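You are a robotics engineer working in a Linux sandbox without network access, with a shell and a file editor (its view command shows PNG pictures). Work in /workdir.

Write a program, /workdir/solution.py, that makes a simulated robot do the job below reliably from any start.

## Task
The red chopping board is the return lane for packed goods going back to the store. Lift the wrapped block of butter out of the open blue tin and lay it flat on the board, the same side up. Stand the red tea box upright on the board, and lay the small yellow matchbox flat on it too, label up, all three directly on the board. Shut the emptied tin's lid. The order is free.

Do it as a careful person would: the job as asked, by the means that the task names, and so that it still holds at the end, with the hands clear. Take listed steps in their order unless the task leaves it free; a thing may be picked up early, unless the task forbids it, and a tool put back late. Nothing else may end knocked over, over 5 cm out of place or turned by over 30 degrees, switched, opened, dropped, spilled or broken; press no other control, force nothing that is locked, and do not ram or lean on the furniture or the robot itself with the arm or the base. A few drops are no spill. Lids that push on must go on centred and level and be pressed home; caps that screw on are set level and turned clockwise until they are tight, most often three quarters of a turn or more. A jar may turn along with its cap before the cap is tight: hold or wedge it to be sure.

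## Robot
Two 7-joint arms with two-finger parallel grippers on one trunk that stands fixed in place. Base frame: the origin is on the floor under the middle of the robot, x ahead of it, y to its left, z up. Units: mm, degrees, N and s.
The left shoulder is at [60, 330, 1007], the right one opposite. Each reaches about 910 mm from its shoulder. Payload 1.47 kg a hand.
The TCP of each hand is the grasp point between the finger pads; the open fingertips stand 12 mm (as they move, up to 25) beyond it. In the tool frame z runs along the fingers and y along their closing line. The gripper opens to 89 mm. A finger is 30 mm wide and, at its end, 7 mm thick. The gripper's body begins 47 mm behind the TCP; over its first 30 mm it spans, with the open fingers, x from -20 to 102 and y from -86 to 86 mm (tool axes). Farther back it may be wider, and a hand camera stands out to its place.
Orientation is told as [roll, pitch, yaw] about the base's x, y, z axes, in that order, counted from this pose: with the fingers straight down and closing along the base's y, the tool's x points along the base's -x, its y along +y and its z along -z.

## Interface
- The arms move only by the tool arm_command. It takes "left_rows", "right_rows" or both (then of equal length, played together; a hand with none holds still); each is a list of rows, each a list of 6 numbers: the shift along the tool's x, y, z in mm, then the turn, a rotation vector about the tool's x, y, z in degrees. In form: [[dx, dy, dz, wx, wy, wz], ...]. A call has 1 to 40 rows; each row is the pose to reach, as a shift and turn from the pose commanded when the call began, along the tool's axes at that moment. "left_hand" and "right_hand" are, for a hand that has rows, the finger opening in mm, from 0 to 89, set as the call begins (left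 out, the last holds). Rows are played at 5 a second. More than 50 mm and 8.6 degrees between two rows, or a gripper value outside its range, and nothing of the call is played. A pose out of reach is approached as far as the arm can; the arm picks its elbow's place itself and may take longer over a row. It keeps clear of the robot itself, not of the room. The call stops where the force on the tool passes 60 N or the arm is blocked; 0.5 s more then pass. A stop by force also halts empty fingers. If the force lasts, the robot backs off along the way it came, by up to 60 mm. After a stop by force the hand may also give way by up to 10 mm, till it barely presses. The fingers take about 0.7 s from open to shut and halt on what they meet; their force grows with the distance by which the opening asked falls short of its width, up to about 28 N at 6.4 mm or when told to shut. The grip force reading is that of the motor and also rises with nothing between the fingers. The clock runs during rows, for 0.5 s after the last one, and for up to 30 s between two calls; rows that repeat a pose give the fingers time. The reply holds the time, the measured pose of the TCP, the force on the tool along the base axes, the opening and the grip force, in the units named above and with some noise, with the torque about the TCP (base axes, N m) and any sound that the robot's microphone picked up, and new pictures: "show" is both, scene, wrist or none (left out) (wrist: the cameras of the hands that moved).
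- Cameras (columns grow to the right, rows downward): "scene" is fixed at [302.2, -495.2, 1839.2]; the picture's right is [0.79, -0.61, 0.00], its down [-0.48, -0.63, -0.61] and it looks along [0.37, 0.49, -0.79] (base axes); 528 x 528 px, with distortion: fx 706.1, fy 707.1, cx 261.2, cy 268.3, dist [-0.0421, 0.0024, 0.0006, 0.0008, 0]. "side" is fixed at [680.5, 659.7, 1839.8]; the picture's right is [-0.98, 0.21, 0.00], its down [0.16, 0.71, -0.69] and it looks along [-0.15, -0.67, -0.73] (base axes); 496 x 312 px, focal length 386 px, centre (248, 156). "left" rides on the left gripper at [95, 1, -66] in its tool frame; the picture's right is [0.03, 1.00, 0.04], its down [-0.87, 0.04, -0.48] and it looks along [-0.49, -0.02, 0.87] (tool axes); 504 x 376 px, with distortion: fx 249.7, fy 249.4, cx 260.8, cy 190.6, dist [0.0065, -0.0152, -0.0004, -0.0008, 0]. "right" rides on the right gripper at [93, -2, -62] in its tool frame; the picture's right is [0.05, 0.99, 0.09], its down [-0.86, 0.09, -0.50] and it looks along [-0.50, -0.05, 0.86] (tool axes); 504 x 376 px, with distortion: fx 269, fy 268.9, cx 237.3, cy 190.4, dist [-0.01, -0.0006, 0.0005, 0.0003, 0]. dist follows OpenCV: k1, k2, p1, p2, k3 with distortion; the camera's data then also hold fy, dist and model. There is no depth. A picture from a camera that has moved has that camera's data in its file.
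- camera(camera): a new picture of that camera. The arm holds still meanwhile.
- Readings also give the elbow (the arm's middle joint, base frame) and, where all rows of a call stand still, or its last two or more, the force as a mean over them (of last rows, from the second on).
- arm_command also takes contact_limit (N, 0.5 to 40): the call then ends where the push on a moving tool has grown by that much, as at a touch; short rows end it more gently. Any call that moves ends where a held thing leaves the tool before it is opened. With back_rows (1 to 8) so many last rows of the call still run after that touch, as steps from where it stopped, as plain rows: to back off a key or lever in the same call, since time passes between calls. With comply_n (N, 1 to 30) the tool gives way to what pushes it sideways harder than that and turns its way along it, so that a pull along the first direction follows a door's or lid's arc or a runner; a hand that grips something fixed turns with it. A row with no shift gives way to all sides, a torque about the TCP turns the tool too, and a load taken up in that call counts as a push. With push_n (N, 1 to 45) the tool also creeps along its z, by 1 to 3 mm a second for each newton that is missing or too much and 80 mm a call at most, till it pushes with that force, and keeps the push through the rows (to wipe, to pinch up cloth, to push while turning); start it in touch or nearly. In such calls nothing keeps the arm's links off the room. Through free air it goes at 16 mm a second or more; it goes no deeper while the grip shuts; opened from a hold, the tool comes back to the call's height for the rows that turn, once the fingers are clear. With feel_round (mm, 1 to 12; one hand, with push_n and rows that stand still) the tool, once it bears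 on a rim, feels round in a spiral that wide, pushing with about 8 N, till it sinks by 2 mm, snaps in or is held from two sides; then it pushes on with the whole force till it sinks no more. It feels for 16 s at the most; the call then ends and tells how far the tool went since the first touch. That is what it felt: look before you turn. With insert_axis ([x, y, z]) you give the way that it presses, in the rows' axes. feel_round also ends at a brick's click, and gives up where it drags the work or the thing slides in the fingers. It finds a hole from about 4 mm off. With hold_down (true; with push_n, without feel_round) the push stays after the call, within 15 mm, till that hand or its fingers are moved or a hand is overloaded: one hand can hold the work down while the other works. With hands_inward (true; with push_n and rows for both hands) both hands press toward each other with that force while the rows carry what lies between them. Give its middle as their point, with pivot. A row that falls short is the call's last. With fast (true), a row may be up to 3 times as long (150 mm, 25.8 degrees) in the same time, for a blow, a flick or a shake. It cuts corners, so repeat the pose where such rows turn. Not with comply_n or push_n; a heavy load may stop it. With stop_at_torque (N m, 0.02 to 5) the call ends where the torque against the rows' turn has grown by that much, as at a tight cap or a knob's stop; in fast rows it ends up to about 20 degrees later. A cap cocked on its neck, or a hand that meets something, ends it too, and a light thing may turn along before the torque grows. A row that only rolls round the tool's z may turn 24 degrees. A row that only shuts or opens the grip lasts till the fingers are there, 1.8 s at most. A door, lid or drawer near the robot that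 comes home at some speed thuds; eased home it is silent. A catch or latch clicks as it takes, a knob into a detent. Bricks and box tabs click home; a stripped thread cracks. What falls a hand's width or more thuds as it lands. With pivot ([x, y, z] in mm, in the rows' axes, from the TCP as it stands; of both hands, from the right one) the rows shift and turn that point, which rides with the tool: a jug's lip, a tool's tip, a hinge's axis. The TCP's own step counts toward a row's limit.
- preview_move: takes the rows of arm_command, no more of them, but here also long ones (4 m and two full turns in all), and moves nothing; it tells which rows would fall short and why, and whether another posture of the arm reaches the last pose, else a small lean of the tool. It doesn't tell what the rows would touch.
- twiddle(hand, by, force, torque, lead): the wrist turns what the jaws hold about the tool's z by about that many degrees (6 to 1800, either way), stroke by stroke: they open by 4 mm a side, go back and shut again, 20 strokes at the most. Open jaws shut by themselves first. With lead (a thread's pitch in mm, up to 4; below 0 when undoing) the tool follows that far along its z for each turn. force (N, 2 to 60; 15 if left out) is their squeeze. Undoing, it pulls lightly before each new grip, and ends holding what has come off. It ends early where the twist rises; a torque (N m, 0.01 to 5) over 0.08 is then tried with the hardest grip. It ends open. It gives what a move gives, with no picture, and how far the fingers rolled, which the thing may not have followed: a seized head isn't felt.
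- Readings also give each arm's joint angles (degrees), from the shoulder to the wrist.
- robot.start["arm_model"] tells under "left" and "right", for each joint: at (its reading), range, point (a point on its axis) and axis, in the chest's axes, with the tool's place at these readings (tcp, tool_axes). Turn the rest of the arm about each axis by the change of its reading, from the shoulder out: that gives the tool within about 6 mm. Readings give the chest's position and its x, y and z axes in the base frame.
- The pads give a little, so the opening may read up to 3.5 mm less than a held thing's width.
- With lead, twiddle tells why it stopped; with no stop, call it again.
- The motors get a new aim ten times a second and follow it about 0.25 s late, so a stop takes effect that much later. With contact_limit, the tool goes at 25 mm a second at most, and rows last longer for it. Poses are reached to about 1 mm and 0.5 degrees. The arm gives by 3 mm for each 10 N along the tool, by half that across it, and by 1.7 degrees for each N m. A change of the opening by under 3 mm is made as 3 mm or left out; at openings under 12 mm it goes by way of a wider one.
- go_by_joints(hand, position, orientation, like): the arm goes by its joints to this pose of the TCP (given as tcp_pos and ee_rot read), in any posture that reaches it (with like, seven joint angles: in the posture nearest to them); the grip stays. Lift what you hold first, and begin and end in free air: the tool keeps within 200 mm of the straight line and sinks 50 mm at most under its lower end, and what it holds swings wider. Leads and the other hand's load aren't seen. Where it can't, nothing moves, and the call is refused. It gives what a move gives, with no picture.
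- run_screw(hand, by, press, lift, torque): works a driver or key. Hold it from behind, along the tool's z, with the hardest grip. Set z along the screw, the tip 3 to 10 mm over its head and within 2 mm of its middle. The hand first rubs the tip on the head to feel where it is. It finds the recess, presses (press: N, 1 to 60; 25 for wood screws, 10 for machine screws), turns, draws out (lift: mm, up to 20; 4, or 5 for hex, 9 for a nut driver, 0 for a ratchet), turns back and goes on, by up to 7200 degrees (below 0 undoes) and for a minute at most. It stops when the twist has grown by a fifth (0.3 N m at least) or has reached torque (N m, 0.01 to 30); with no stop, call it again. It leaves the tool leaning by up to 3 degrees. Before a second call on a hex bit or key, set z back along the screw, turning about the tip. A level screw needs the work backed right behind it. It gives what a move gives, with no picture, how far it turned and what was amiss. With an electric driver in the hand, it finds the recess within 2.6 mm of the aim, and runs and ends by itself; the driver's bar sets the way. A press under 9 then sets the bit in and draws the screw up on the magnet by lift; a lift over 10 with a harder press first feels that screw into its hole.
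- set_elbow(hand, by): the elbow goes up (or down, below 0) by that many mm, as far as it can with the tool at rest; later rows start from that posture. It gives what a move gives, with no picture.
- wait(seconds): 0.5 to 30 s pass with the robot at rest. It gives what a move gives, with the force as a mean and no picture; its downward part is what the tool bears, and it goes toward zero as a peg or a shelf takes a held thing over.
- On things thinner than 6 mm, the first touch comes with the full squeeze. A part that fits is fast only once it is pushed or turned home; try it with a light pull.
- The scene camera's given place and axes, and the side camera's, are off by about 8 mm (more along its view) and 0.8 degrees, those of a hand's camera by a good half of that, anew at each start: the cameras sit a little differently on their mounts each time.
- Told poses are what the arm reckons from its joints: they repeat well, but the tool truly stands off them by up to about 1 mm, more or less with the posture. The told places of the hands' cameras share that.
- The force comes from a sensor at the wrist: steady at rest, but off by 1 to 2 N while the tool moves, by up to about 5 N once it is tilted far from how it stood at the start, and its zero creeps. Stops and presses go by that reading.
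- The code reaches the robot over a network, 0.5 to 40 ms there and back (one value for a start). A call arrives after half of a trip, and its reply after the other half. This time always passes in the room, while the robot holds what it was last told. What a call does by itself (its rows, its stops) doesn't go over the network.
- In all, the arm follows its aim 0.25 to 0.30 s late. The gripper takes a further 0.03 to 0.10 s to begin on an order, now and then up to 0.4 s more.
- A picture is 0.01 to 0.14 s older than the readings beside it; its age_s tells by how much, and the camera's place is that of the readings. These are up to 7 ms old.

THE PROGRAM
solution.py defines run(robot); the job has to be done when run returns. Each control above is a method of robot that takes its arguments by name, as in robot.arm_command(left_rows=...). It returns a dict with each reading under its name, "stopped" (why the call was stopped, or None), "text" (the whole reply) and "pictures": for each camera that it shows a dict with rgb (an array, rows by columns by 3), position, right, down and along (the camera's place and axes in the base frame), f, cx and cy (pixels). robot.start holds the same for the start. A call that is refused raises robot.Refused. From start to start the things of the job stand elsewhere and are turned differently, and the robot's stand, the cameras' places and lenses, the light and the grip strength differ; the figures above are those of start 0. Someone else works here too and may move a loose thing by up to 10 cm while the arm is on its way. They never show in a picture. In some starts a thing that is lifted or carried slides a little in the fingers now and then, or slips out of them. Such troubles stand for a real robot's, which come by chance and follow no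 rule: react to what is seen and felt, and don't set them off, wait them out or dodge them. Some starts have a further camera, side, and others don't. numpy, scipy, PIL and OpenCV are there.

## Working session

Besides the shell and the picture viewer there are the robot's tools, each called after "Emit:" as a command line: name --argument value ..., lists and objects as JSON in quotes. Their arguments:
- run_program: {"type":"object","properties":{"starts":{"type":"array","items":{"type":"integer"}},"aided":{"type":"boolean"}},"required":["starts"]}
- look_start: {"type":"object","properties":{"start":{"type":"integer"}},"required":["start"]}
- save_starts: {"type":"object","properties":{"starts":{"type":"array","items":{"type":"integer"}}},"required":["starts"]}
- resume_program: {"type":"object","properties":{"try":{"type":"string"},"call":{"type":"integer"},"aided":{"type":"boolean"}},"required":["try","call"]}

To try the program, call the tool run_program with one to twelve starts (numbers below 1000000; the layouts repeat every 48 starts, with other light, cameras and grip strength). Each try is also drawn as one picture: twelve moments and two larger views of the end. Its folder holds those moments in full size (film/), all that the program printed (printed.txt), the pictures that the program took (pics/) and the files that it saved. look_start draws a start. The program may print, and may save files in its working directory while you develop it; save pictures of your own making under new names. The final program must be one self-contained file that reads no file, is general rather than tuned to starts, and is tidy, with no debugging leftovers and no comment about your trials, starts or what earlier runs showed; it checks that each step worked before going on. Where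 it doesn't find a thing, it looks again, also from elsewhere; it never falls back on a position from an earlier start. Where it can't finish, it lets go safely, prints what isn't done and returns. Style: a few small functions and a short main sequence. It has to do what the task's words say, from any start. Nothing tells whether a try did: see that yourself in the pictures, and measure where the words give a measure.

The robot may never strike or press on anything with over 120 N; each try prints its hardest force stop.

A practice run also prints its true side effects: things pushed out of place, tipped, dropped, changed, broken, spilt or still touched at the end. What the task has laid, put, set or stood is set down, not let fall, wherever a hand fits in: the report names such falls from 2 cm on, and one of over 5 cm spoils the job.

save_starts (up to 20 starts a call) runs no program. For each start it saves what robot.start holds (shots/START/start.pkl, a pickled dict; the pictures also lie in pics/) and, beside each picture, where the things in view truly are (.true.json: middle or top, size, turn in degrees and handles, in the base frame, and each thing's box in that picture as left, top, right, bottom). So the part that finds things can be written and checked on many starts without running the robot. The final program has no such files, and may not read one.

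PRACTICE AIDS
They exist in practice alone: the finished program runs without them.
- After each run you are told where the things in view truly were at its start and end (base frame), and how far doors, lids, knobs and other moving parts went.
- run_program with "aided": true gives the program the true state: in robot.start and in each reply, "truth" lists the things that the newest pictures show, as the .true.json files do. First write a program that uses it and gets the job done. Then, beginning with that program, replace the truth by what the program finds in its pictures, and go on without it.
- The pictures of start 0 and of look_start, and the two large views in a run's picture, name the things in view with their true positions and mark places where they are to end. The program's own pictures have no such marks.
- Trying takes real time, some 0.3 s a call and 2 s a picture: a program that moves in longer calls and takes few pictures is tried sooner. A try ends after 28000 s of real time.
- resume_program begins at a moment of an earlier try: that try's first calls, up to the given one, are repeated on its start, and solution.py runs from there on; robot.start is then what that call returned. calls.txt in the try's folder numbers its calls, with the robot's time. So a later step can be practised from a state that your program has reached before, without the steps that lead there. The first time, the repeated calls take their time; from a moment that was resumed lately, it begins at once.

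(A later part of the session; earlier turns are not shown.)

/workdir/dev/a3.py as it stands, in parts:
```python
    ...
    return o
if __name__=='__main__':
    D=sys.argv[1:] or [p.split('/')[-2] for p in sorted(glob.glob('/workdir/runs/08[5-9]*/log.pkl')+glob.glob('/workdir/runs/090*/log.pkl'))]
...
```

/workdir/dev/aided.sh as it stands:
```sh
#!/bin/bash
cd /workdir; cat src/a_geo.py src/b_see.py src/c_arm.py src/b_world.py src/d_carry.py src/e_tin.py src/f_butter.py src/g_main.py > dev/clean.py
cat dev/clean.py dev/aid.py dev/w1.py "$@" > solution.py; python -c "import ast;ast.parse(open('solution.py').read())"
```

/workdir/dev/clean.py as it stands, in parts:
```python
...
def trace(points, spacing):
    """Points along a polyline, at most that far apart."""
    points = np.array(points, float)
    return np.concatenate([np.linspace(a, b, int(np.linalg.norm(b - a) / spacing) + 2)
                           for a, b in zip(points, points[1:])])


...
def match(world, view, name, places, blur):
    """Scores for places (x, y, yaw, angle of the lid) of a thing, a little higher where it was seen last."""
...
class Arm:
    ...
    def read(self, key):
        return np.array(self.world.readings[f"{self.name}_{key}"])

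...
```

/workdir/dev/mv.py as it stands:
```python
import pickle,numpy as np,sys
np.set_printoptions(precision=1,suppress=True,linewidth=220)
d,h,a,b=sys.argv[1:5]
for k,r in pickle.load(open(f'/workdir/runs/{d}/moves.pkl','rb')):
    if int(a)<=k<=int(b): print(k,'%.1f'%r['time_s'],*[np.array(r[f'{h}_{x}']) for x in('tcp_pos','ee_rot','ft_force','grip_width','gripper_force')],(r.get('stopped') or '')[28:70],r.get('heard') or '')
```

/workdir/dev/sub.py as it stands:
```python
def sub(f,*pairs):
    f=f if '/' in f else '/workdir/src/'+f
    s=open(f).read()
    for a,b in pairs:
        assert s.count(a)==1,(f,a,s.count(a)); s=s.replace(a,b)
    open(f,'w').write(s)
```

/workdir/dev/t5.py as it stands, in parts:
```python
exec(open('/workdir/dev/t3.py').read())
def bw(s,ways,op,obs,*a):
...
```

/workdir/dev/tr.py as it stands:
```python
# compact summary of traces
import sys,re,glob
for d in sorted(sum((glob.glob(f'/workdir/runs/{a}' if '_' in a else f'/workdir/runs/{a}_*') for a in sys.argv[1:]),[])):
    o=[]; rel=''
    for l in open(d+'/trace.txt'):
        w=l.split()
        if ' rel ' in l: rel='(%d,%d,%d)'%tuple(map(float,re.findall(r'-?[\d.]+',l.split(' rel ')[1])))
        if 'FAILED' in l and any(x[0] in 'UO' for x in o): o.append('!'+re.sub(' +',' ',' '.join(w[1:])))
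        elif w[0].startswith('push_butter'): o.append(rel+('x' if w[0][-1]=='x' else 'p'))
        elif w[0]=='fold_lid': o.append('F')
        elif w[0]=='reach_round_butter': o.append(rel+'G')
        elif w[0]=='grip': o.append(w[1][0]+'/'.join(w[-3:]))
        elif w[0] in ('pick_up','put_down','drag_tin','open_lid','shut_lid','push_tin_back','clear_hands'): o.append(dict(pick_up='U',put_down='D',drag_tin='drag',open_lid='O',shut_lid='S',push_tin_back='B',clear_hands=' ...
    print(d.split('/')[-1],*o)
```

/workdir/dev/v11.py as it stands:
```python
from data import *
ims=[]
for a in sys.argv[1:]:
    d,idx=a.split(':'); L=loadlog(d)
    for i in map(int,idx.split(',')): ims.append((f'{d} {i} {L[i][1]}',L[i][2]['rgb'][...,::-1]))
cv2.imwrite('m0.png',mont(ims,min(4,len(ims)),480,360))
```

```bash
cd /workdir; cat runs/099_start156/trace.txt; python dev/mv.py 099_start156 right 18 40
```

```text
   see tin #1 s1.13 moved 2 err [0.2 1.3 0. ] -0.6 lid 105/105
fold_lid right t=501 call 16
lower_lid right t=511 call 20
   see tin #2 s0.60 moved 26 err [0.7 1.  0. ] -0.3 lid 5/6
   see tin #3 s0.69 moved 2 err [1.3 0.9 0. ] 0.3 lid 5/6
   heard click
press_lid right t=539 call 33
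   see tin #4 s1.01 moved 1 err [-0.4  1.5  0. ] -0.1 lid 0/-0
shut_lid t=543 call 36
   see tin #5 s0.99 moved 0 err [-0.3  1.4  0. ] -0.0 lid 0/-0
   see tin #6 s1.00 moved 2 err [-0.3  0.6  0. ] 0.2 lid 0/-0
push_tin_back t=557 call 44
clear_hands t=561 call 45
18 505.2 [ 687.  -151.1 1113.9] [-35.   -0.2  98.6] [1.3 0.5 0.3] 59.5 0.0  
19 509.0 [ 616.  -163.2 1024.8] [-34.9   0.3  98.6] [1.  0.6 0.5] 59.5 0.0  
20 510.6 [ 616.2 -163.3 1085.3] [-34.9   0.3  98.6] [1.1 0.6 0.1] 59.5 0.1  
21 516.0 [ 644.3 -122.1 1095.8] [   0.1   34.  -171.2] [1.3 0.9 0.1] 59.5 0.1  
22 516.8 [ 645.1 -123.3 1095.8] [   0.    34.  -171.4] [ 1.1  0.6 -0.2] 59.5 0.0  
23 518.8 [ 645.  -123.3 1095.8] [   0.    34.  -171.4] [ 1.2  0.7 -0.3] 88.8 0.0  
25 520.5 [ 619.3 -127.4 1096. ] [   0.    34.  -171.3] [ 1.   0.4 -0.1] 88.8 0.1  
27 523.0 [ 629.9 -126.7 1093. ] [  -0.2   10.2 -170.6] [0.5 0.2 0.2] 88.8 0.0  
28 525.1 [ 629.8 -126.6 1092.9] [  -0.2   10.2 -170.6] [0.5 0.1 0.4] 0.0 18.1  
29 528.2 [ 629.6 -127.2 1046.9] [   0.2   10.2 -170.5] [0.9 0.3 2. ] 0.0 16.3 d): the force on the tool changed by as mu 
30 531.1 [ 630.5 -126.8 1047. ] [  -0.2   10.2 -170.5] [0.8 0.  2.6] 0.0 17.0 d): the force on the tool changed by as mu 
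31 534.1 [ 630.2 -127.2 1046.8] [   0.1   10.  -170.5] [0.4 0.2 3.2] 0.0 15.9 d): the force on the tool changed by as mu 
32 537.7 [ 630.1 -126.4 1041.5] [  -0.7   10.3 -170.6] [-0.8 -0.6  3. ] 0.0 15.9 d): the force on the tool passed its limit click
33 539.1 [ 630.2 -127.3 1091.9] [  -0.2   10.2 -170.6] [0.3 0.2 0.4] 0.0 18.0  
34 540.9 [ 619.8 -127.9 1096.4] [   0.    33.9 -170.7] [1.  0.4 0.1] 0.0 17.4  
35 543.1 [ 619.7 -128.4 1096.4] [   0.    33.9 -170.7] [1.  0.3 0.2] 88.8 0.0  
37 545.0 [ 620.2 -127.4 1096.4] [   0.    33.9 -170.7] [ 1.1  0.3 -0.1] 88.8 0.1  
39 548.0 [ 575.3 -135.1 1045.3] [   0.5   34.9 -170.5] [ 1.   0.6 -0.1] 88.8 0.0  
40 552.2 [ 577.2 -135.   955.8] [   0.    35.1 -170.8] [ 1.3  0.2 -0.1] 88.8 0.1  
```

```bash
cd /workdir/dev; cat > a6.py <<'E'
import re
src=open('a5.py').read().replace(" or 'pantry tin lid' not in {t['name'] for t in e[3]}","").split("if __name__")[0]
exec(src)
for d in sys.argv[1:]:
    for o in go(d)[-6:]: print(o[:2],np.array(o[2:5]),round(o[5],2))
E
SRC=/tmp/old_clean.py python a6.py 099_start156; python a6.py 099_start156;  python v11.py 099_start156:2,3,4
```

```text
('099_start156', 1) [105.  105.    1.2] 1.06
('099_start156', 2) [6.4 9.5 3.9] 0.64
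('099_start156', 3) [6.4 5.  1.5] 0.62
('099_start156', 4) [-0.   0.3  1.5] 0.93
('099_start156', 5) [-0.   0.7  1.3] 0.91
('099_start156', 6) [-0.   0.2  0.5] 0.91
('099_start156', 1) [105.  105.    1.2] 1.06
('099_start156', 2) [6.4 9.3 2.4] 0.91
('099_start156', 3) [6.4 8.7 1.1] 0.94
('099_start156', 4) [-0.   2.1  2. ] 0.97
('099_start156', 5) [-0.   2.9  1.8] 0.96
('099_start156', 6) [-0.   2.6  1.1] 0.97
```

View /workdir/dev/m0.png

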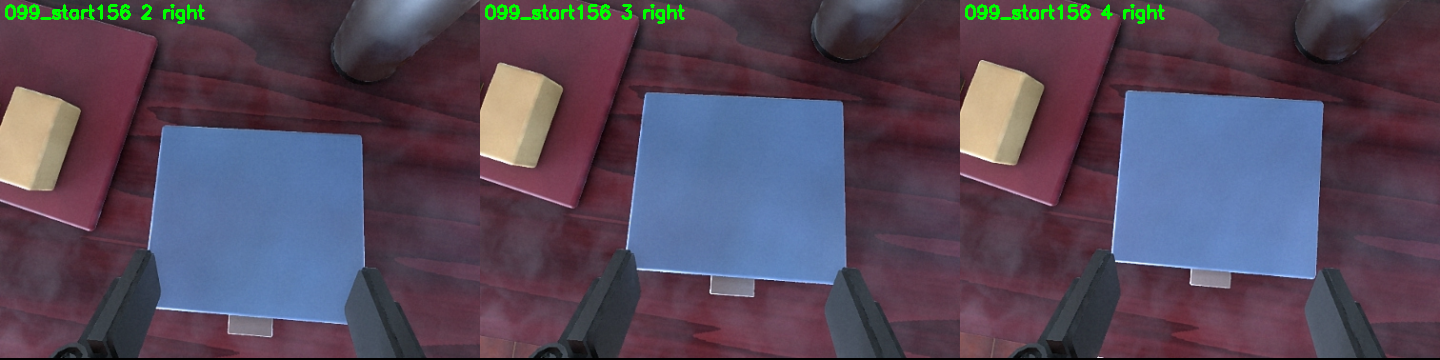

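```bash
cd /workdir/dev; cat off.py t3.py t10.py
```

```text
import os; os.environ["OMP_NUM_THREADS"]=os.environ["OPENBLAS_NUM_THREADS"]="1"
import sys,time,multiprocessing as mp; sys.path.insert(0,'/workdir/dev')
from truth import *
src=''.join(open('/workdir/src/'+f).read() for f in ('a_geo.py','b_see.py','c_arm.py','b_world.py','d_carry.py','e_tin.py','f_butter.py','g_main.py'))
open('/tmp/all.py','w').write(src)
exec(compile(src,'/tmp/all.py','exec')); exec(open('/workdir/dev/aid.py').read())
cv2.setNumThreads(1)
def say(*a): pass
class FArm(Arm):
    pose=None
    def command(s,poses,**o):
        s.pose=poses[-1].copy(); s.world.rows+=len(poses)
    def feel(s,goal,limit=3):
        d=20 if s.load is not None else 0
        s.pose=shifted(goal,UP*d); return d
    def read(s,k): return {'grip_width':s.opening+2,'gripper_force':10,'ft_force':np.zeros(3)}[k]
    def look(s): return None
    def raise_elbow(s): pass
    def grip_force(s): return 11
def mkworld(s):
    class R: pass
    r=R(); r.start=load(s); r.Refused=KeyError; r.start['truth']=list(truth(s).values()); spy=Spy(r); w=World(spy)
    for n in ('board','tin','lid','butter','tea box','matchbox','cup'):
        if spy.box(n) is not None: w.things[n]=spy.box(n)
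    b=w.things['board']; b.yaw=w.things['tin'].yaw+wrap(b.yaw-w.things['tin'].yaw,180)
    w.counter=b.centre[2]-6; w.rows=0; poses=[a.pose for a in w.arms]
    w.arms=[FArm(w,'left'),FArm(w,'right')]
    for a,p in zip(w.arms,poses): a.pose=p
    w.locate=lambda *a:0; w.views=[View(p) for p in r.start['pictures'].values()]; w.locate_all(); w.views=[]
    return w
# kinematic dry run of the plans on the saved layouts
exec(open('/workdir/dev/off.py').read())
_pd=put_down; out=[]
def put_down(world,arm,name,hold,h):
    _pd(world,arm,name,hold,h); out.append('%s:%s%.0f%s'%(name[0],arm.name[0].upper(),hold[4],np.round(world.things['board'].local(world.things[name].centre)[:2]).astype(int)))
_c=FArm.command
def cmd(s,poses,**o):
    _c(s,poses,**o); wr=s.wrist(poses); s.minx=min(getattr(s,'minx',999),wr[:,0].min())
FArm.command=cmd
def go(st):
    w=mkworld(st); t0=time.time(); out.clear(); out.append('yaw %.0f'%w.things['tin'].yaw)
    try:
        tin=w.things['tin']; b=w.things['butter']; w.things['butter']=Box(tin.point(0,0,-28),tin.yaw+np.copysign(39,wrap(b.yaw-tin.yaw,180)),b.size)
        for n in ('tea box','matchbox','butter'): step=n; bring_to_board(w,n)
        out.append('pull %.0f'%np.linalg.norm(w.things['tin'].centre-w.tin_home.centre))
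        step='lid'; shut_lid(w); step='back'; push_tin_back(w); step='park'
        for a in w.arms: a.park()
    except Trouble as e: out.append('TROUBLE %s %s'%(step,e))
    return ' '.join([str(st),*out,'rows %d minx %s %.0fs'%(w.rows,[int(getattr(a,'minx',999)) for a in w.arms],time.time()-t0)])
with mp.Pool(2) as pool:
    for o in pool.imap(go,list(map(int,sys.argv[1:])) or [s for s in range(36) if s!=7]): print(o,flush=True)
# kinematic dry runs on perturbed layouts
exec(open('/workdir/dev/off.py').read())
import traceback
def perturb(w,r):
    if os.environ.get('REAL'): return real(w,r)
    T=w.things; b=T['board']; piv=b.point(-150,-100); da=r.normal(0,4); dx=np.r_[r.normal(0,22,2),0]
    for n in T:
        if n!='counter': T[n]=replace(T[n],centre=piv+dx+rotation(0,0,da)@(T[n].centre-piv),yaw=T[n].yaw+da)
    for n,s in (('tea box',25),('matchbox',25),('tin',12)):
        for _ in range(100):
            c=replace(T[n],centre=T[n].centre+np.r_[r.normal(0,s,2),0],yaw=T[n].yaw+(r.normal(0,4) if n=='tin' else r.uniform(-90,90)))
            if room(c,w.obstacles(n,'counter','lid','butter'))>12: T[n]=c; break
    tin=T['tin']; T['lid']=lid_box(tin,r.uniform(75,105)); T['butter']=Box(tin.point(0,0,-28),tin.yaw+r.choice([-39,39]),SIZES['butter'])
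def real(w,r):
    T=w.things; n=carrying_order(w)[0]
    for _ in range(100):
        c=replace(T[n],centre=T[n].centre+r.uniform(50,100)*direction(r.uniform(0,360)),yaw=T[n].yaw+r.uniform(-25,25))
        if room(c,w.obstacles(n,'counter','lid','butter'))>8 and T['board'].local(c.centre)[0]>-310 and (room(T['matchbox'],[c])>8 or n=='matchbox'): T[n]=c; break
    tin=T['tin']; T['lid']=lid_box(tin,r.uniform(75,105)); T['butter']=Box(tin.point(0,0,-28),tin.yaw+r.choice([-39,39]),SIZES['butter'])
def go(a):
    st,seed=a; w=mkworld(st); perturb(w,np.random.default_rng(seed*100+st)); out=[]
    for step,args in [(bring_to_board,(n,)) for n in carrying_order(w)]+[(shut_lid,()),(push_tin_back,())]:
        for k in range(3):
            try: step(w,*args); break
            except Trouble as e:
                out.append('%s%s: %s'%(step.__name__[:5],args,'>'.join(f.name for f in traceback.extract_tb(e.__traceback__)[2:]))); clear_hands(w)
        else: out=out[:-2]+['FAIL']; break
    t=w.things['tin']
    return a,out,'d%.0f'%min(np.linalg.norm((t.centre-a.shoulder)[:2]) for a in w.arms)
if __name__=='__main__':
  L=list(map(int,sys.argv[3:])) or [s for s in range(36) if s!=7]
  with mp.Pool(2) as pool:
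    n=0
    for a,o,d in pool.imap(go,[(s,k) for k in range(int(sys.argv[1]),int(sys.argv[2])) for s in L]):
        n+=1
        if o: print(a,d,*o,flush=True)
    print(n,'runs')
```

```bash
cd /workdir/dev; python - <<'E'
from sub import sub
sub('/workdir/dev/off.py',("s.world.rows+=len(poses)\n","s.world.rows+=len(poses)\n        if 'contact_limit' in o: s.world.clicked=True; s.world.pp=poses[-1][4]\n"))
sub('/workdir/dev/t3.py',("step='back';","out.append('press %.0f'%w.pp); step='back';"))
E
python t3.py | sed -E 's/ [tmb]:[^]]*\]//g; s/rows.*//' | tr '\n' '|'; REAL=1 python t10.py 0 2
```

```text
0 yaw -6 pull 75 press 10 |1 yaw 54 pull 75 press 10 |2 yaw 33 pull 75 press 10 |3 yaw 7 pull 75 press 10 |4 yaw 1 pull 118 press 15 |5 yaw 2 pull 75 press 10 |6 yaw 51 pull 75 press 10 |8 yaw 3 pull 75 press 10 |9 yaw -12 pull 75 press 10 |10 yaw -7 pull 75 press 10 |11 yaw -12 pull 76 press 10 |12 yaw 9 pull 81 press 10 |13 yaw 7 pull 75 press 10 |14 yaw -42 pull 75 press 10 |15 yaw -3 pull 75 press 10 |16 yaw -1 pull 83 press 10 |17 yaw -9 pull 75 press 10 |18 yaw -18 pull 76 press 10 |19 yaw -38 pull 75 press 10 |20 yaw 5 pull 75 press 10 |21 yaw 0 pull 75 press 10 |22 yaw 12 pull 75 press 10 |23 yaw 6 pull 75 press 10 |24 yaw -22 pull 75 press 10 |25 yaw -20 pull 75 press 10 |26 yaw 6 pull 75 press 10 |27 yaw 14 pull 75 press 10 |28 yaw 12 pull 75 press 10 |29 yaw -1 pull 113 press 15 |30 yaw -2 pull 92 press 10 |31 yaw -56 pull 75 press 10 |32 yaw 5 pull 75 press 10 |33 yaw 10 pull 93 press 10 |34 yaw 1 pull 75 press 10 |35 yaw 7 pull 114 press 15 |70 runs
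```

```bash
cd /workdir; dev/aided.sh; awk 'length>120' dev/clean.py; rm -f runs/0[0-6]*/pics/* ; du -sh runs; df -h /workdir | tail -1
```

```text
3.0G	runs
/dev/vda        252G  4.6G   77G   6% /
```

Emit:
run_program --starts '[156,161,162,163,164,165,166,167,168,169,170,171]' --aided true

```text
start 156: the program ran to its end; ended at 611 s after 267 calls; force stops 0; side effects: none; picture: runs/100_start156/film.png
truly, at the start (base frame, mm): butter middle [710.0, -97.0, 928.0], turned 4.0 degrees; chopping board middle [741.0, 224.0, 912.0], turned 175.0 degrees; tea box middle [541.0, -25.0, 966.0], turned -67.0 degrees; matchbox middle [447.0, 294.0, 914.0], turned 89.0 degrees; pantry tin lid middle [767.0, -105.0, 1073.0], turned to 80.8 degrees (shut 0.0, open 105.0)
truly, at the end (base frame, mm): butter middle [694.0, 131.0, 936.0], turned -5.0 degrees; chopping board middle [742.0, 224.0, 912.0], turned 175.0 degrees; tea box middle [727.0, 353.0, 978.0], turned -5.0 degrees; matchbox middle [700.0, 219.0, 926.0], turned 175.0 degrees; pantry tin lid middle [709.0, -114.0, 1011.0], turned to -0.0 degrees (shut 0.0, open 105.0); mate cup middle [476.0, 575.0, 954.0], turned 161.0 degrees; coffee cup middle [785.0, 393.0, 1401.0], turned -145.0 degrees; matchbox tray middle [700.0, 219.0, 924.0], slid to 0.0 (shut 0.0, open 38.0)
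truly, parts that move: pantry tin lid turns from 0 (shut) to 105 (open) degrees: 80.8 at the start, -0 to 105 on the way, -0 at the end; matchbox tray slides from 0 (shut) to 38 (open) mm: 0 at the start, 0 to 0 on the way, 0 at the end; gas cooker oven knob turns from 0 (shut) to 210 (open) degrees: 0 at the start, 0 to 0 on the way, 0 at the end
Done.
t=611 calls 267

start 161: the program ran to its end; ended at 458 s after 223 calls; force stops 0; side effects: none; picture: runs/100_start161/film.png
truly, at the start (base frame, mm): butter middle [710.0, -198.0, 928.0], turned -155.0 degrees; chopping board middle [662.0, 195.0, 912.0], turned -175.0 degrees; tea box middle [522.0, -156.0, 966.0], turned -51.0 degrees; matchbox middle [474.0, 299.0, 914.0], turned 81.0 degrees; pantry tin lid middle [785.0, -227.0, 1073.0], turned to 97.3 degrees (shut 0.0, open 105.0); matchbox tray middle [474.0, 299.0, 911.0], slid to 0.0 (shut 0.0, open 38.0)
truly, at the end (base frame, mm): butter middle [644.0, 84.0, 936.0], turned -11.0 degrees; chopping board middle [662.0, 195.0, 912.0], turned -175.0 degrees; tea box middle [625.0, 309.0, 978.0], turned 4.0 degrees; matchbox middle [622.0, 189.0, 926.0], turned -11.0 degrees; pantry tin lid middle [697.0, -213.0, 1010.0], turned to -0.0 degrees (shut 0.0, open 105.0); mate cup middle [485.0, 432.0, 953.0], turned 167.0 degrees; matchbox tray middle [622.0, 189.0, 923.0], slid to 0.0 (shut 0.0, open 38.0); coffee cup middle [795.0, 279.0, 1401.0], turned -144.0 degrees; pantry tin middle [697.0, -213.0, 956.0], turned -99.0 degrees; stove kettle middle [545.0, 699.0, 1025.0], turned -94.0 degrees
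truly, parts that move: pantry tin lid turns from 0 (shut) to 105 (open) degrees: 97.3 at the start, -0 to 102.9 on the way, -0 at the end; matchbox tray slides from 0 (shut) to 38 (open) mm: 0 at the start, 0 to 0 on the way, 0 at the end; gas cooker oven knob turns from 0 (shut) to 210 (open) degrees: 0 at the start, 0 to 0 on the way, 0 at the end; gas cooker small ring knob turns from 0 (shut) to 160 (open) degrees: 0 at the start, 0 to 0 on the way, 0 at the end
bring_to_board: stopped in row 5 (left hand): the held thing left the tool; the commanded pose is now the measured one
Done.
t=458 calls 223

start 162: the program ran to its end; ended at 543 s after 252 calls; force stops 0; side effects: none; picture: runs/100_start162/film.png
truly, at the start (base frame, mm): butter middle [735.0, -210.0, 914.0], turned 86.0 degrees; chopping board middle [783.0, 133.0, 898.0], turned -174.0 degrees; tea box middle [565.0, -123.0, 952.0], turned -39.0 degrees; matchbox middle [499.0, 327.0, 900.0], turned 119.0 degrees; pantry tin lid middle [786.0, -237.0, 1059.0], turned to 79.9 degrees (shut 0.0, open 105.0); matchbox tray middle [499.0, 327.0, 898.0], slid to 0.0 (shut 0.0, open 38.0)
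truly, at the end (base frame, mm): butter middle [752.0, 24.0, 922.0], turned 6.0 degrees; chopping board middle [783.0, 133.0, 898.0], turned -174.0 degrees; tea box middle [744.0, 249.0, 964.0], turned 6.0 degrees; matchbox middle [742.0, 113.0, 912.0], turned 6.0 degrees; pantry tin lid middle [722.0, -217.0, 997.0], turned to -0.0 degrees (shut 0.0, open 105.0); mate cup middle [581.0, 416.0, 940.0], turned -146.0 degrees; pantry tin middle [723.0, -217.0, 942.0], turned -107.0 degrees; kettle lid middle [632.0, 695.0, 1042.0], turned -180.0 degrees
truly, parts that move: pantry tin lid turns from 0 (shut) to 105 (open) degrees: 79.9 at the start, -0 to 105 on the way, -0 at the end; matchbox tray slides from 0 (shut) to 38 (open) mm: 0 at the start, 0 to 0 on the way, 0 at the end; gas cooker oven knob turns from 0 (shut) to 210 (open) degrees: 0 at the start, 0 to 0 on the way, 0 at the end; gas cooker small ring knob turns from 0 (shut) to 160 (open) degrees: 0 at the start, 0 to 0 on the way, 0 at the end
bring_to_board: stopped in row 23 (left hand): the held thing left the tool; the commanded pose is now the measured one
Done.
t=543 calls 252

start 163: the program ran to its end; ended at 524 s after 241 calls; force stops 0; side effects: none; picture: runs/100_start163/film.png
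truly, at the start (base frame, mm): 
truly, at the end (base frame, mm): 
truly, parts that move: pantry tin lid turns from 0 (shut) to 105 (open) degrees: 103.7 at the start, -0 to 105 on the way, -0 at the end; matchbox tray slides from 0 (shut) to 38 (open) mm: 0 at the start, 0 to 0 on the way, 0 at the end; gas cooker oven knob turns from 0 (shut) to 210 (open) degrees: -0 at the start, -0 to -0 on the way, -0 at the end; gas cooker small ring knob turns from 0 (shut) to 160 (open) degrees: -0 at the start, -0 to -0 on the way, -0 at the end
Done.
t=524 calls 241

start 164: the program crashed; ended at 1157 s after 621 calls; force stops 0; side effects: tea box tipped; picture: runs/100_start164/film.png
truly, at the start (base frame, mm): butter middle [640.0, -231.0, 931.0], turned 135.0 degrees; chopping board middle [760.0, 88.0, 915.0], turned 167.0 degrees; tea box middle [517.0, 13.0, 969.0], turned 92.0 degrees; matchbox middle [721.0, 413.0, 917.0], turned -99.0 degrees; pantry tin lid middle [725.0, -230.0, 1075.0], turned to 97.6 degrees (shut 0.0, open 105.0); pantry tin middle [649.0, -236.0, 959.0], turned -85.0 degrees
truly, at the end (base frame, mm): 
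truly, parts that move: pantry tin lid turns from 0 (shut) to 105 (open) degrees: 97.6 at the start, -0 to 101.6 on the way, -0 at the end; matchbox tray slides from 0 (shut) to 38 (open) mm: 0 at the start, 0 to 0 on the way, 0 at the end; gas cooker oven knob turns from 0 (shut) to 210 (open) degrees: 0 at the start, 0 to 0 on the way, 0 at the end
bring_to_board: stopped in row 10 (left hand): the held thing left the tool; the commanded pose is now the measured one
bring_to_board: the fingers did not close on the tea box
bring_to_board: the fingers did not close on the tea box
bring_to_board: the fingers did not close on the tea box
bring_to_board: the fingers did not close on the tea box
bring_to_board: the fingers did not close on the tea box
bring_to_board: the fingers did not close on the tea box
bring_to_board: the fingers did not close on the tea box
bring_to_board: the fingers did not close on the tea box
t=1157 calls 621
too long

start 165: the program ran to its end; ended at 385 s after 187 calls; force stops 0; side effects: none; picture: runs/100_start165/film.png
truly, at the start (base frame, mm): butter middle [671.0, -153.0, 925.0], turned 151.0 degrees; chopping board middle [731.0, 184.0, 909.0], turned 168.0 degrees; tea box middle [506.0, -167.0, 963.0], turned 105.0 degrees; matchbox middle [548.0, 399.0, 911.0], turned 177.0 degrees; pantry tin lid middle [748.0, -141.0, 1070.0], turned to 99.5 degrees (shut 0.0, open 105.0); pantry tin middle [670.0, -141.0, 953.0], turned -90.0 degrees
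truly, at the end (base frame, mm): 
truly, parts that move: pantry tin lid turns from 0 (shut) to 105 (open) degrees: 99.5 at the start, -0 to 101.7 on the way, -0 at the end; matchbox tray slides from 0 (shut) to 38 (open) mm: 0 at the start, 0 to 0 on the way, 0 at the end
Done.
t=385 calls 187

start 166: the program ran to its end; ended at 418 s after 194 calls; force stops 0; side effects: none; picture: runs/100_start166/film.png
truly, at the start (base frame, mm): butter middle [693.0, -143.0, 920.0], turned -41.0 degrees; chopping board middle [743.0, 204.0, 904.0], turned -172.0 degrees; tea box middle [509.0, 45.0, 958.0], turned 58.0 degrees; matchbox middle [555.0, 216.0, 906.0], turned -115.0 degrees; pantry tin lid middle [762.0, -141.0, 1066.0], turned to 88.8 degrees (shut 0.0, open 105.0); matchbox tray middle [555.0, 216.0, 904.0], slid to 0.0 (shut 0.0, open 38.0)
truly, at the end (base frame, mm): butter middle [739.0, 101.0, 928.0], turned -7.0 degrees; chopping board middle [743.0, 204.0, 904.0], turned -172.0 degrees; tea box middle [705.0, 323.0, 970.0], turned 8.0 degrees; matchbox middle [709.0, 202.0, 918.0], turned 173.0 degrees; pantry tin lid middle [682.0, -156.0, 1003.0], turned to -0.0 degrees (shut 0.0, open 105.0); mate cup middle [560.0, 535.0, 946.0], turned -165.0 degrees; coffee cup middle [796.0, 348.0, 1393.0], turned -147.0 degrees; pantry tin middle [682.0, -156.0, 948.0], turned -77.0 degrees
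truly, parts that move: pantry tin lid turns from 0 (shut) to 105 (open) degrees: 88.8 at the start, -0 to 101.9 on the way, -0 at the end; matchbox tray slides from 0 (shut) to 38 (open) mm: 0 at the start, 0 to 0 on the way, 0 at the end
Done.
t=418 calls 194

start 167: the program ran to its end; ended at 456 s after 210 calls; force stops 0; side effects: none; picture: runs/100_start167/film.png
truly, at the start (base frame, mm): butter middle [704.0, -175.0, 928.0], turned -113.0 degrees; chopping board middle [752.0, 172.0, 912.0], turned 176.0 degrees; tea box middle [536.0, -75.0, 966.0], turned 86.0 degrees; matchbox middle [533.0, 302.0, 914.0], turned -7.0 degrees; pantry tin lid middle [772.0, -155.0, 1074.0], turned to 85.0 degrees (shut 0.0, open 105.0)
truly, at the end (base frame, mm): butter middle [725.0, 72.0, 936.0], turned 162.0 degrees; chopping board middle [752.0, 172.0, 912.0], turned 176.0 degrees; tea box middle [740.0, 296.0, 978.0], turned 177.0 degrees; matchbox middle [717.0, 177.0, 926.0], turned -18.0 degrees; pantry tin lid middle [697.0, -159.0, 1011.0], turned to -0.0 degrees (shut 0.0, open 105.0); mate cup middle [547.0, 440.0, 954.0], turned -167.0 degrees; coffee cup middle [804.0, 321.0, 1401.0], turned -148.0 degrees; lid middle [847.0, -277.0, 1188.0], turned 144.0 degrees; pantry tin middle [697.0, -159.0, 956.0], turned -86.0 degrees
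truly, parts that move: pantry tin lid turns from 0 (shut) to 105 (open) degrees: 85 at the start, -0 to 102 on the way, -0 at the end; matchbox tray slides from 0 (shut) to 38 (open) mm: 0 at the start, 0 to 0 on the way, 0 at the end; gas cooker oven knob turns from 0 (shut) to 210 (open) degrees: 0 at the start, 0 to 0 on the way, 0 at the end
Done.
t=456 calls 210

start 168: the program ran to its end; ended at 437 s after 207 calls; force stops 0; side effects: none; picture: runs/100_start168/film.png
truly, at the start (base frame, mm): butter middle [685.0, -211.0, 927.0], turned -1.0 degrees; chopping board middle [779.0, 68.0, 911.0], turned 167.0 degrees; tea box middle [484.0, -77.0, 965.0], turned -64.0 degrees; matchbox middle [567.0, 342.0, 913.0], turned 50.0 degrees; pantry tin lid middle [740.0, -251.0, 1073.0], turned to 85.0 degrees (shut 0.0, open 105.0)
truly, at the end (base frame, mm): 
truly, parts that move: pantry tin lid turns from 0 (shut) to 105 (open) degrees: 85 at the start, -0 to 102.2 on the way, -0 at the end; matchbox tray slides from 0 (shut) to 38 (open) mm: 0 at the start, 0 to 0 on the way, 0 at the end
Done.
t=437 calls 207

start 169: the program ran to its end; ended at 388 s after 192 calls; force stops 0; side effects: none; picture: runs/100_start169/film.png
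truly, at the start (base frame, mm): butter middle [706.0, -290.0, 923.0], turned 117.0 degrees; chopping board middle [788.0, -11.0, 907.0], turned 163.0 degrees; tea box middle [587.0, 175.0, 961.0], turned -88.0 degrees; matchbox middle [728.0, 238.0, 909.0], turned -178.0 degrees; pantry tin lid middle [784.0, -318.0, 1066.0], turned to 104.3 degrees (shut 0.0, open 105.0)
truly, at the end (base frame, mm): 
truly, parts that move: pantry tin lid turns from 0 (shut) to 105 (open) degrees: 104.3 at the start, -0 to 104.7 on the way, -0 at the end; gas cooker oven knob turns from 0 (shut) to 210 (open) degrees: 0 at the start, 0 to 0 on the way, 0 at the end; matchbox tray slides from 0 (shut) to 38 (open) mm: 0 at the start, 0 to 0 on the way, 0 at the end
Done.
t=388 calls 192

start 170: the program ran to its end; ended at 747 s after 374 calls; force stops 0; side effects: none; picture: runs/100_start170/film.png
truly, at the start (base frame, mm): butter middle [710.0, -228.0, 915.0], turned 7.0 degrees; chopping board middle [781.0, 76.0, 899.0], turned -178.0 degrees; tea box middle [545.0, -177.0, 953.0], turned -4.0 degrees; matchbox middle [515.0, 33.0, 901.0], turned 176.0 degrees; pantry tin lid middle [791.0, -219.0, 1058.0], turned to 102.5 degrees (shut 0.0, open 105.0); matchbox tray middle [515.0, 33.0, 898.0], slid to 0.0 (shut 0.0, open 38.0)
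truly, at the end (base frame, mm): 
truly, parts that move: pantry tin lid turns from 0 (shut) to 105 (open) degrees: 102.5 at the start, -0 to 102.8 on the way, -0 at the end; matchbox tray slides from 0 (shut) to 38 (open) mm: 0 at the start, 0 to 0 on the way, 0 at the end
bring_to_board: stopped in row 5 (left hand): the held thing left the tool; the commanded pose is now the measured one
bring_to_board: stopped in row 6 (right hand): the held thing left the tool; the commanded pose is now the measured one
bring_to_board: stopped in row 4 (right hand): the held thing left the tool; the commanded pose is now the measured one
bring_to_board: stopped in row 4 (right hand): the held thing left the tool; the commanded pose is now the measured one
Done.
t=747 calls 374

start 171: the program ran to its end; ended at 388 s after 189 calls; force stops 0; side effects: none; picture: runs/100_start171/film.png
truly, at the start (base frame, mm): butter middle [690.0, -121.0, 931.0], turned 39.0 degrees; chopping board middle [752.0, 185.0, 915.0], turned -174.0 degrees; tea box middle [522.0, 140.0, 969.0], turned -116.0 degrees; matchbox middle [562.0, 398.0, 917.0], turned 54.0 degrees; pantry tin lid middle [769.0, -101.0, 1074.0], turned to 102.7 degrees (shut 0.0, open 105.0)
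truly, at the end (base frame, mm): butter middle [728.0, 94.0, 939.0], turned -8.0 degrees; chopping board middle [752.0, 185.0, 915.0], turned -174.0 degrees; tea box middle [717.0, 305.0, 981.0], turned 6.0 degrees; matchbox middle [718.0, 184.0, 929.0], turned -8.0 degrees; pantry tin lid middle [677.0, -123.0, 1013.0], turned to -0.0 degrees (shut 0.0, open 105.0); mate cup middle [510.0, 532.0, 956.0], turned -149.0 degrees; coffee cup middle [811.0, 349.0, 1404.0], turned -148.0 degrees; lid middle [856.0, -250.0, 1191.0], turned -148.0 degrees; pantry tin middle [677.0, -123.0, 959.0], turned -76.0 degrees
truly, parts that move: pantry tin lid turns from 0 (shut) to 105 (open) degrees: 102.7 at the start, -0 to 102.8 on the way, -0 at the end; matchbox tray slides from 0 (shut) to 38 (open) mm: 0 at the start, 0 to 0 on the way, 0 at the end; gas cooker oven knob turns from 0 (shut) to 210 (open) degrees: -0 at the start, -0 to -0 on the way, -0 at the end; gas cooker small ring knob turns from 0 (shut) to 160 (open) degrees: -0 at the start, -0 to -0 on the way, -0 at the end
Done.
t=388 calls 189
```

```bash
cd /workdir; python dev/tr.py 100_start164 100_start170; sed -n 17,45p runs/100_start164/trace.txt; python dev/mv.py 100_start164 left 30 48; cd dev; python v11.py 100_start164:14,15,16,17,19,20,22,23
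```

```text
100_start164 m35/38.1/17.7 U D !tea box FAILED 0.39 !tea box FAILED 0.48 t67/69.5/5.5 U CLEAR77 !butter FAILED 0.58 t64/63.6/0.1 CLEAR128 !butter FAILED 0.42 !tea box FAILED 0.50 t64/63.6/0.1 CLEAR179 !butter FAILED 0.42 t64/63.6/0.0 CLEAR222 !butter FAILED 0.42 t64/63.6/0.1 CLEAR267 !butter FAILED 0.41 t64/63.6/0.2 CLEAR318 !butter FAILED 0.40 drag O (-9,5,-50)p (-2,11,-41)G b47/50.8/10.2 D b47/50.8/11.6 U D F S B CLEAR456 CLEAR473 t64/64.5/0.1 CLEAR502 t64/64.0/0.0 CLEAR547 !tea box FAILED 0.52 t64/64.0/0.0 CLEAR607
100_start170 t67/69.1/6.7 CLEAR40 t67/69.1/6.0 U D m35/38.1/18.2 U D drag O (0,1,1)p (0,22,17)p (4,-2,30)G b47/50.4/9.4 D b47/50.4/9.3 U CLEAR193 b47/50.4/9.1 CLEAR233 b46/49.9/10.2 CLEAR278 b46/49.9/10.5 U D F S B CLEAR359 CLEAR374
touch_board t=55 call 21
   see matchbox #12 s1.23 moved 8 err [-0.7  1.4  0.6] 0.1
   see matchbox #13 s1.26 moved 1 err [-0.1  1.7  0.6] 0.2
   grip matchbox 35 38.1 17.7
pick_up matchbox t=88 call 37
   see matchbox #14 s1.24 moved 1 err [   4.9 -309.6  -25.4] 86.1 BAD
put_down left matchbox t=101 call 44
   see tea box #15 s1.17 moved 5 err [1.2 0.5 0.6] -0.3
   see tea box FAILED 0.39
   see tea box #17 s0.59 moved 16 err [-10.4  -2.1   0.6] -3.5 BAD
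   see tea box #18 s0.66 moved 5 err [-12.6  -2.7   0.6] -1.7 BAD
   see tea box FAILED 0.48
   see tea box #20 s0.67 moved 4 err [-13.   -6.2   0.6] -0.7 BAD
   see tea box #21 s0.66 moved 2 err [-13.4  -7.5   0.6] 0.0 BAD
   grip tea box 67 69.5 5.5
pick_up tea box t=144 call 71
clear_hands t=155 call 77
   see tin #26 s1.07 moved 7 err [0.2 3.5 0.6] 0.5 lid 93/98
   see board #27 s0.96 moved 33 err [1.6 5.9 0.6] 0.1
   see tea box #28 s0.77 moved 196 err [-14.1  17.8  25.6] 2.4 BAD
   see matchbox #29 s1.13 moved 13 err [-4.6 -1.4  0.6] -2.6
   see tin #29 s1.09 moved 2 err [-0.8  3.   0.6] 0.8 lid 93/98
   see board #29 s1.08 moved 1 err [2.3 6.2 0.6] 0.1
   see tea box #29 s1.07 moved 0 err [-14.2  18.2  25.6] 2.4 BAD
   see matchbox #29 s1.19 moved 2 err [-2.9 -1.5  0.6] -1.8
   cup [550.5 444.  957.1] 0.00
   see butter FAILED 0.58
   see tea box #30 s0.86 moved 8 err [-8.1 20.4 25.6] 1.0 BAD
   see tea box #31 s0.63 moved 24 err [-8.  -1.1 25.6] -1.3 BAD
30 79.5 [719.5 406.8 941.6] [  0.2  29.7 -98.6] [-0.4  0.  -0.4] 38.1 17.7  
31 80.7 [719.5 406.8 941.6] [  0.2  29.7 -98.6] [-0.6 -0.3 -0.4] 38.1 18.2  
32 82.0 [719.5 406.8 941.6] [  0.2  29.7 -98.6] [-0.4 -0.3 -0.2] 38.1 17.7  
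33 83.2 [719.5 406.8 941.6] [  0.2  29.7 -98.6] [-0.6  0.  -0.5] 38.1 18.4  
34 84.4 [719.5 406.8 941.6] [  0.2  29.7 -98.6] [-0.5 -0.2 -0.4] 38.1 17.7  
35 85.5 [719.6 406.7 979.4] [  0.2  29.7 -98.7] [-0.6 -0.2 -0.8] 38.1 18.2  
36 86.8 [719.6 406.8 979.3] [  0.2  29.7 -98.6] [-0.4 -0.4 -0.6] 38.1 17.5  
37 88.0 [719.6 406.8 979.3] [  0.2  29.7 -98.6] [-0.5 -0.2 -0.7] 38.1 17.3  
38 92.5 [717.3 104.6 977.8] [  0.1  29.8 167.1] [-0.4  0.1 -0.2] 38.1 18.0  
39 94.5 [718.  104.8 953.6] [  0.1  29.8 166.7] [-0.3 -0.1  0.6] 38.1 17.6 : the force on the tool changed by as much 
40 95.5 [718.6 104.3 953.8] [  0.1  29.8 166.7] [-0.5 -0.3  0.6] 38.1 18.2 : the force on the tool changed by as much 
41 97.5 [717.7 103.9 953.6] [  0.1  29.8 166.7] [-0.5  0.   0.1] 60.5 0.0  
42 99.2 [ 681.   112.9 1018.2] [  0.   29.8 166.6] [-0.1 -0.1 -0.3] 60.5 0.0  
43 101.0 [ 681.3  112.9 1018.7] [  0.   29.8 166.7] [-0.3  0.1 -0.3] 88.9 0.0  
45 106.0 [ 518.7   73.1 1105.1] [-0.2 30.1 91.1] [-0.1  0.1  0.1] 88.9 0.1  
47 107.0 [ 517.    68.5 1104.9] [ 0.3 30.3 91.9] [-0.1  0.   0. ] 88.9 0.0  
48 111.8 [ 517.9   18.7 1016.7] [ 0.  30.1 91.8] [-0.2 -0.2  0. ] 88.9 0.0  
```

View /workdir/dev/m0.png

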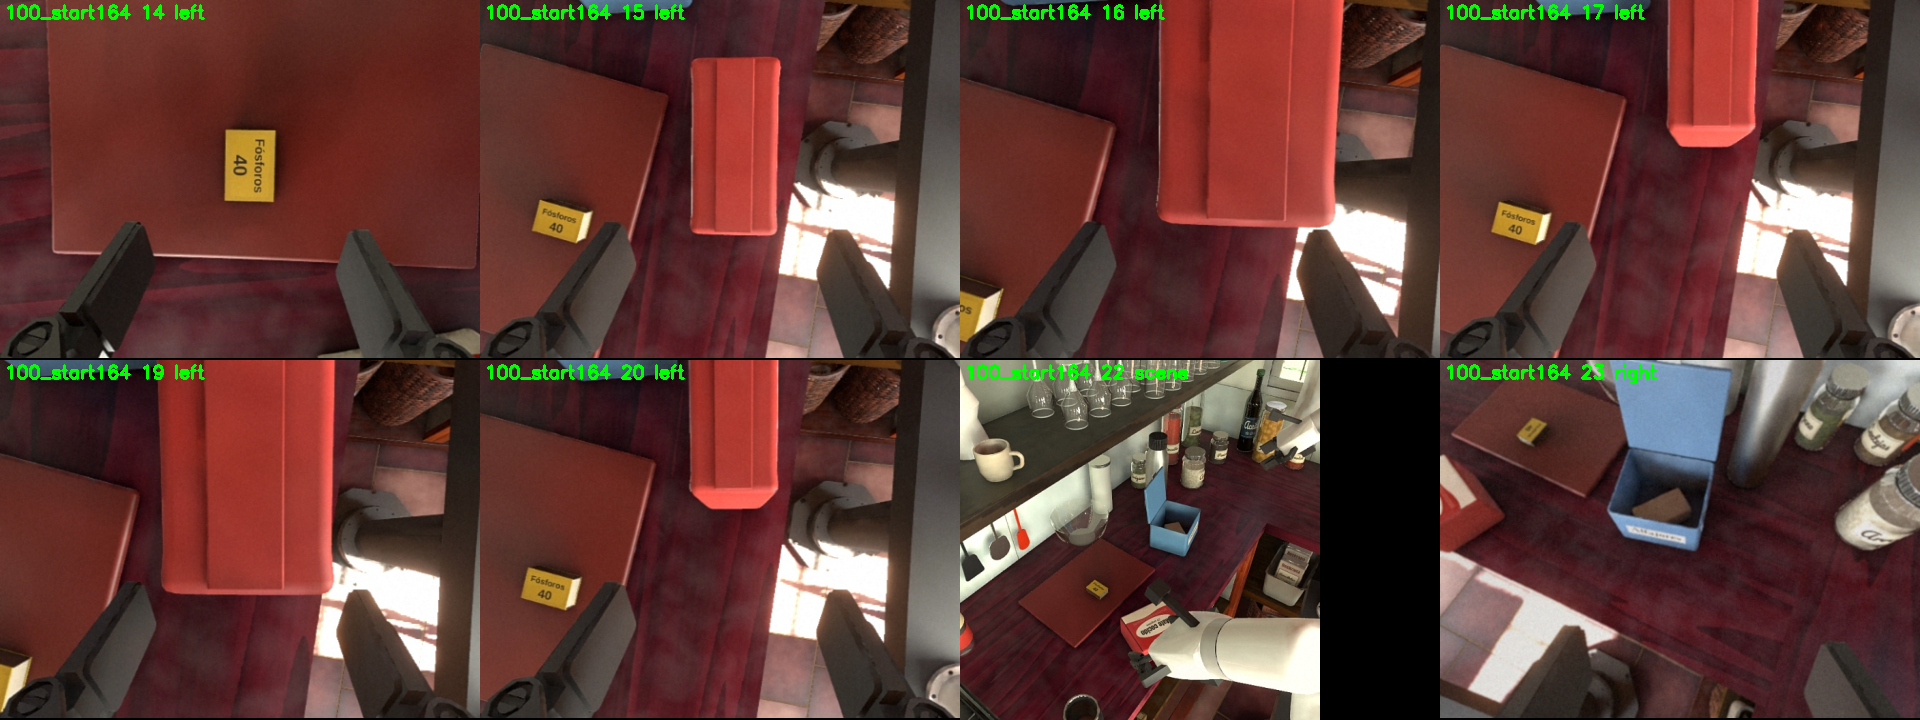

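```bash
cd /workdir; cat > dev/sc.py <<'E'
import glob,re,numpy as np,collections,sys
S=collections.defaultdict(list)
for f in sorted(sum((glob.glob(f'/workdir/runs/{a}*/trace.txt') for a in sys.argv[1:]),[])):
    if '100_start164' in f or '090_start14' in f: continue
    L=open(f).read().split('\n'); tag=f.split('/')[-2].replace('_start',':')
    def see(i):
        m=re.match(r'   see (.*) #\d+ s([\d.]+) moved (\d+)',L[i]); return m and (m[1],float(m[2]),int(m[3]))
    for i,l in enumerate(L):
        if l.startswith('   grip') and see(i-1) and see(i-2) and see(i-1)[0]==see(i-2)[0]:
            S[see(i-1)[0],'close'].append((*see(i-1)[1:],tag)); S[see(i-2)[0],'above'].append((*see(i-2)[1:],tag))
        if l.startswith('put_down') and see(i-1): S[see(i-1)[0],'down'].append((*see(i-1)[1:],tag))
        if see(i) and see(i)[2]>30: S[see(i)[0],'moved'].append((*see(i)[1:],tag))
        if see(i) and i<4: S[see(i)[0],'first'].append((*see(i)[1:],tag))
        if l.startswith('   cup'):
            for k in range(1,5):
                if see(i-k): S[see(i-k)[0],'survey'].append((*see(i-k)[1:],tag))
for k in sorted(S): print(k,len(S[k]),'med %.2f'%np.median([s[0] for s in S[k]]),*['%.2f/%d(%s)'%s for s in sorted(S[k])[:5]])
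E
python dev/sc.py 087 088 089 090 097 100
```

```text
('board', 'first') 64 med 0.85 0.55/0(089:128) 0.63/0(088:114) 0.64/0(087:80) 0.65/0(087:101) 0.66/0(100:162)
('board', 'moved') 1 med 0.83 0.83/163(089:117)
('board', 'survey') 230 med 1.12 0.85/0(089:128) 0.93/0(088:114) 0.94/0(087:80) 0.94/1(088:105) 0.95/0(087:101)
('butter', 'above') 76 med 1.25 0.90/5(097:149) 0.93/7(090:117) 1.04/8(088:107) 1.16/6(100:170) 1.20/1(100:168)
('butter', 'close') 76 med 0.95 0.72/1(097:152) 0.75/1(088:109) 0.78/1(087:97) 0.78/2(088:116) 0.80/0(097:153)
('butter', 'down') 123 med 1.22 0.99/3(100:156) 1.04/2(097:156) 1.12/13(087:98) 1.15/1(090:129) 1.15/1(100:168)
('butter', 'moved') 89 med 1.00 0.67/59(089:128) 0.68/36(090:117) 0.79/85(089:119) 0.84/70(100:170) 0.92/58(088:116)
('matchbox', 'above') 64 med 1.24 1.17/4(089:128) 1.18/12(088:107) 1.20/9(089:127) 1.21/5(087:101) 1.21/6(087:99)
('matchbox', 'close') 64 med 1.23 0.98/1(100:156) 0.99/5(087:99) 1.03/0(088:112) 1.09/1(089:124) 1.14/1(089:128)
('matchbox', 'down') 64 med 1.24 1.21/1(088:112) 1.21/1(089:123) 1.21/2(089:128) 1.21/2(097:144) 1.22/1(088:110)
('matchbox', 'first') 63 med 0.93 0.86/0(089:128) 0.87/0(089:123) 0.90/0(088:116) 0.91/0(088:112) 0.91/0(089:119)
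('matchbox', 'moved') 1 med 0.93 0.93/102(089:117)
('matchbox', 'survey') 230 med 1.23 1.14/12(089:123) 1.15/6(089:128) 1.16/0(089:128) 1.16/0(089:128) 1.17/0(089:123)
('tea box', 'above') 73 med 1.18 1.01/3(100:162) 1.04/5(097:160) 1.10/6(090:131) 1.11/3(088:111) 1.12/2(087:83)
('tea box', 'close') 73 med 0.67 0.58/3(089:124) 0.60/3(100:171) 0.61/3(097:160) 0.61/4(089:126) 0.61/4(100:162)
('tea box', 'down') 65 med 1.03 0.86/0(087:97) 0.88/2(100:156) 0.88/3(097:153) 0.91/2(088:108) 0.91/3(097:156)
('tea box', 'first') 64 med 0.91 0.81/0(100:168) 0.82/0(089:123) 0.83/0(087:98) 0.84/0(090:131) 0.84/0(100:171)
('tea box', 'moved') 16 med 0.81 0.67/94(087:96) 0.73/72(097:160) 0.74/67(089:117) 0.75/94(088:111) 0.76/94(090:131)
('tea box', 'survey') 230 med 1.19 0.96/0(090:150) 1.08/0(087:80) 1.09/6(090:131) 1.10/1(089:119) 1.10/1(100:161)
('tin', 'first') 64 med 0.83 0.73/0(097:154) 0.73/0(100:169) 0.73/0(100:170) 0.74/0(088:110) 0.75/0(089:122)
('tin', 'moved') 21 med 0.82 0.55/34(100:163) 0.57/39(087:96) 0.81/33(087:96) 0.81/37(087:96) 0.81/39(087:96)
('tin', 'survey') 230 med 1.11 0.96/3(087:66) 0.97/1(089:124) 0.97/28(088:115) 0.98/0(097:149) 0.98/1(088:114)
```

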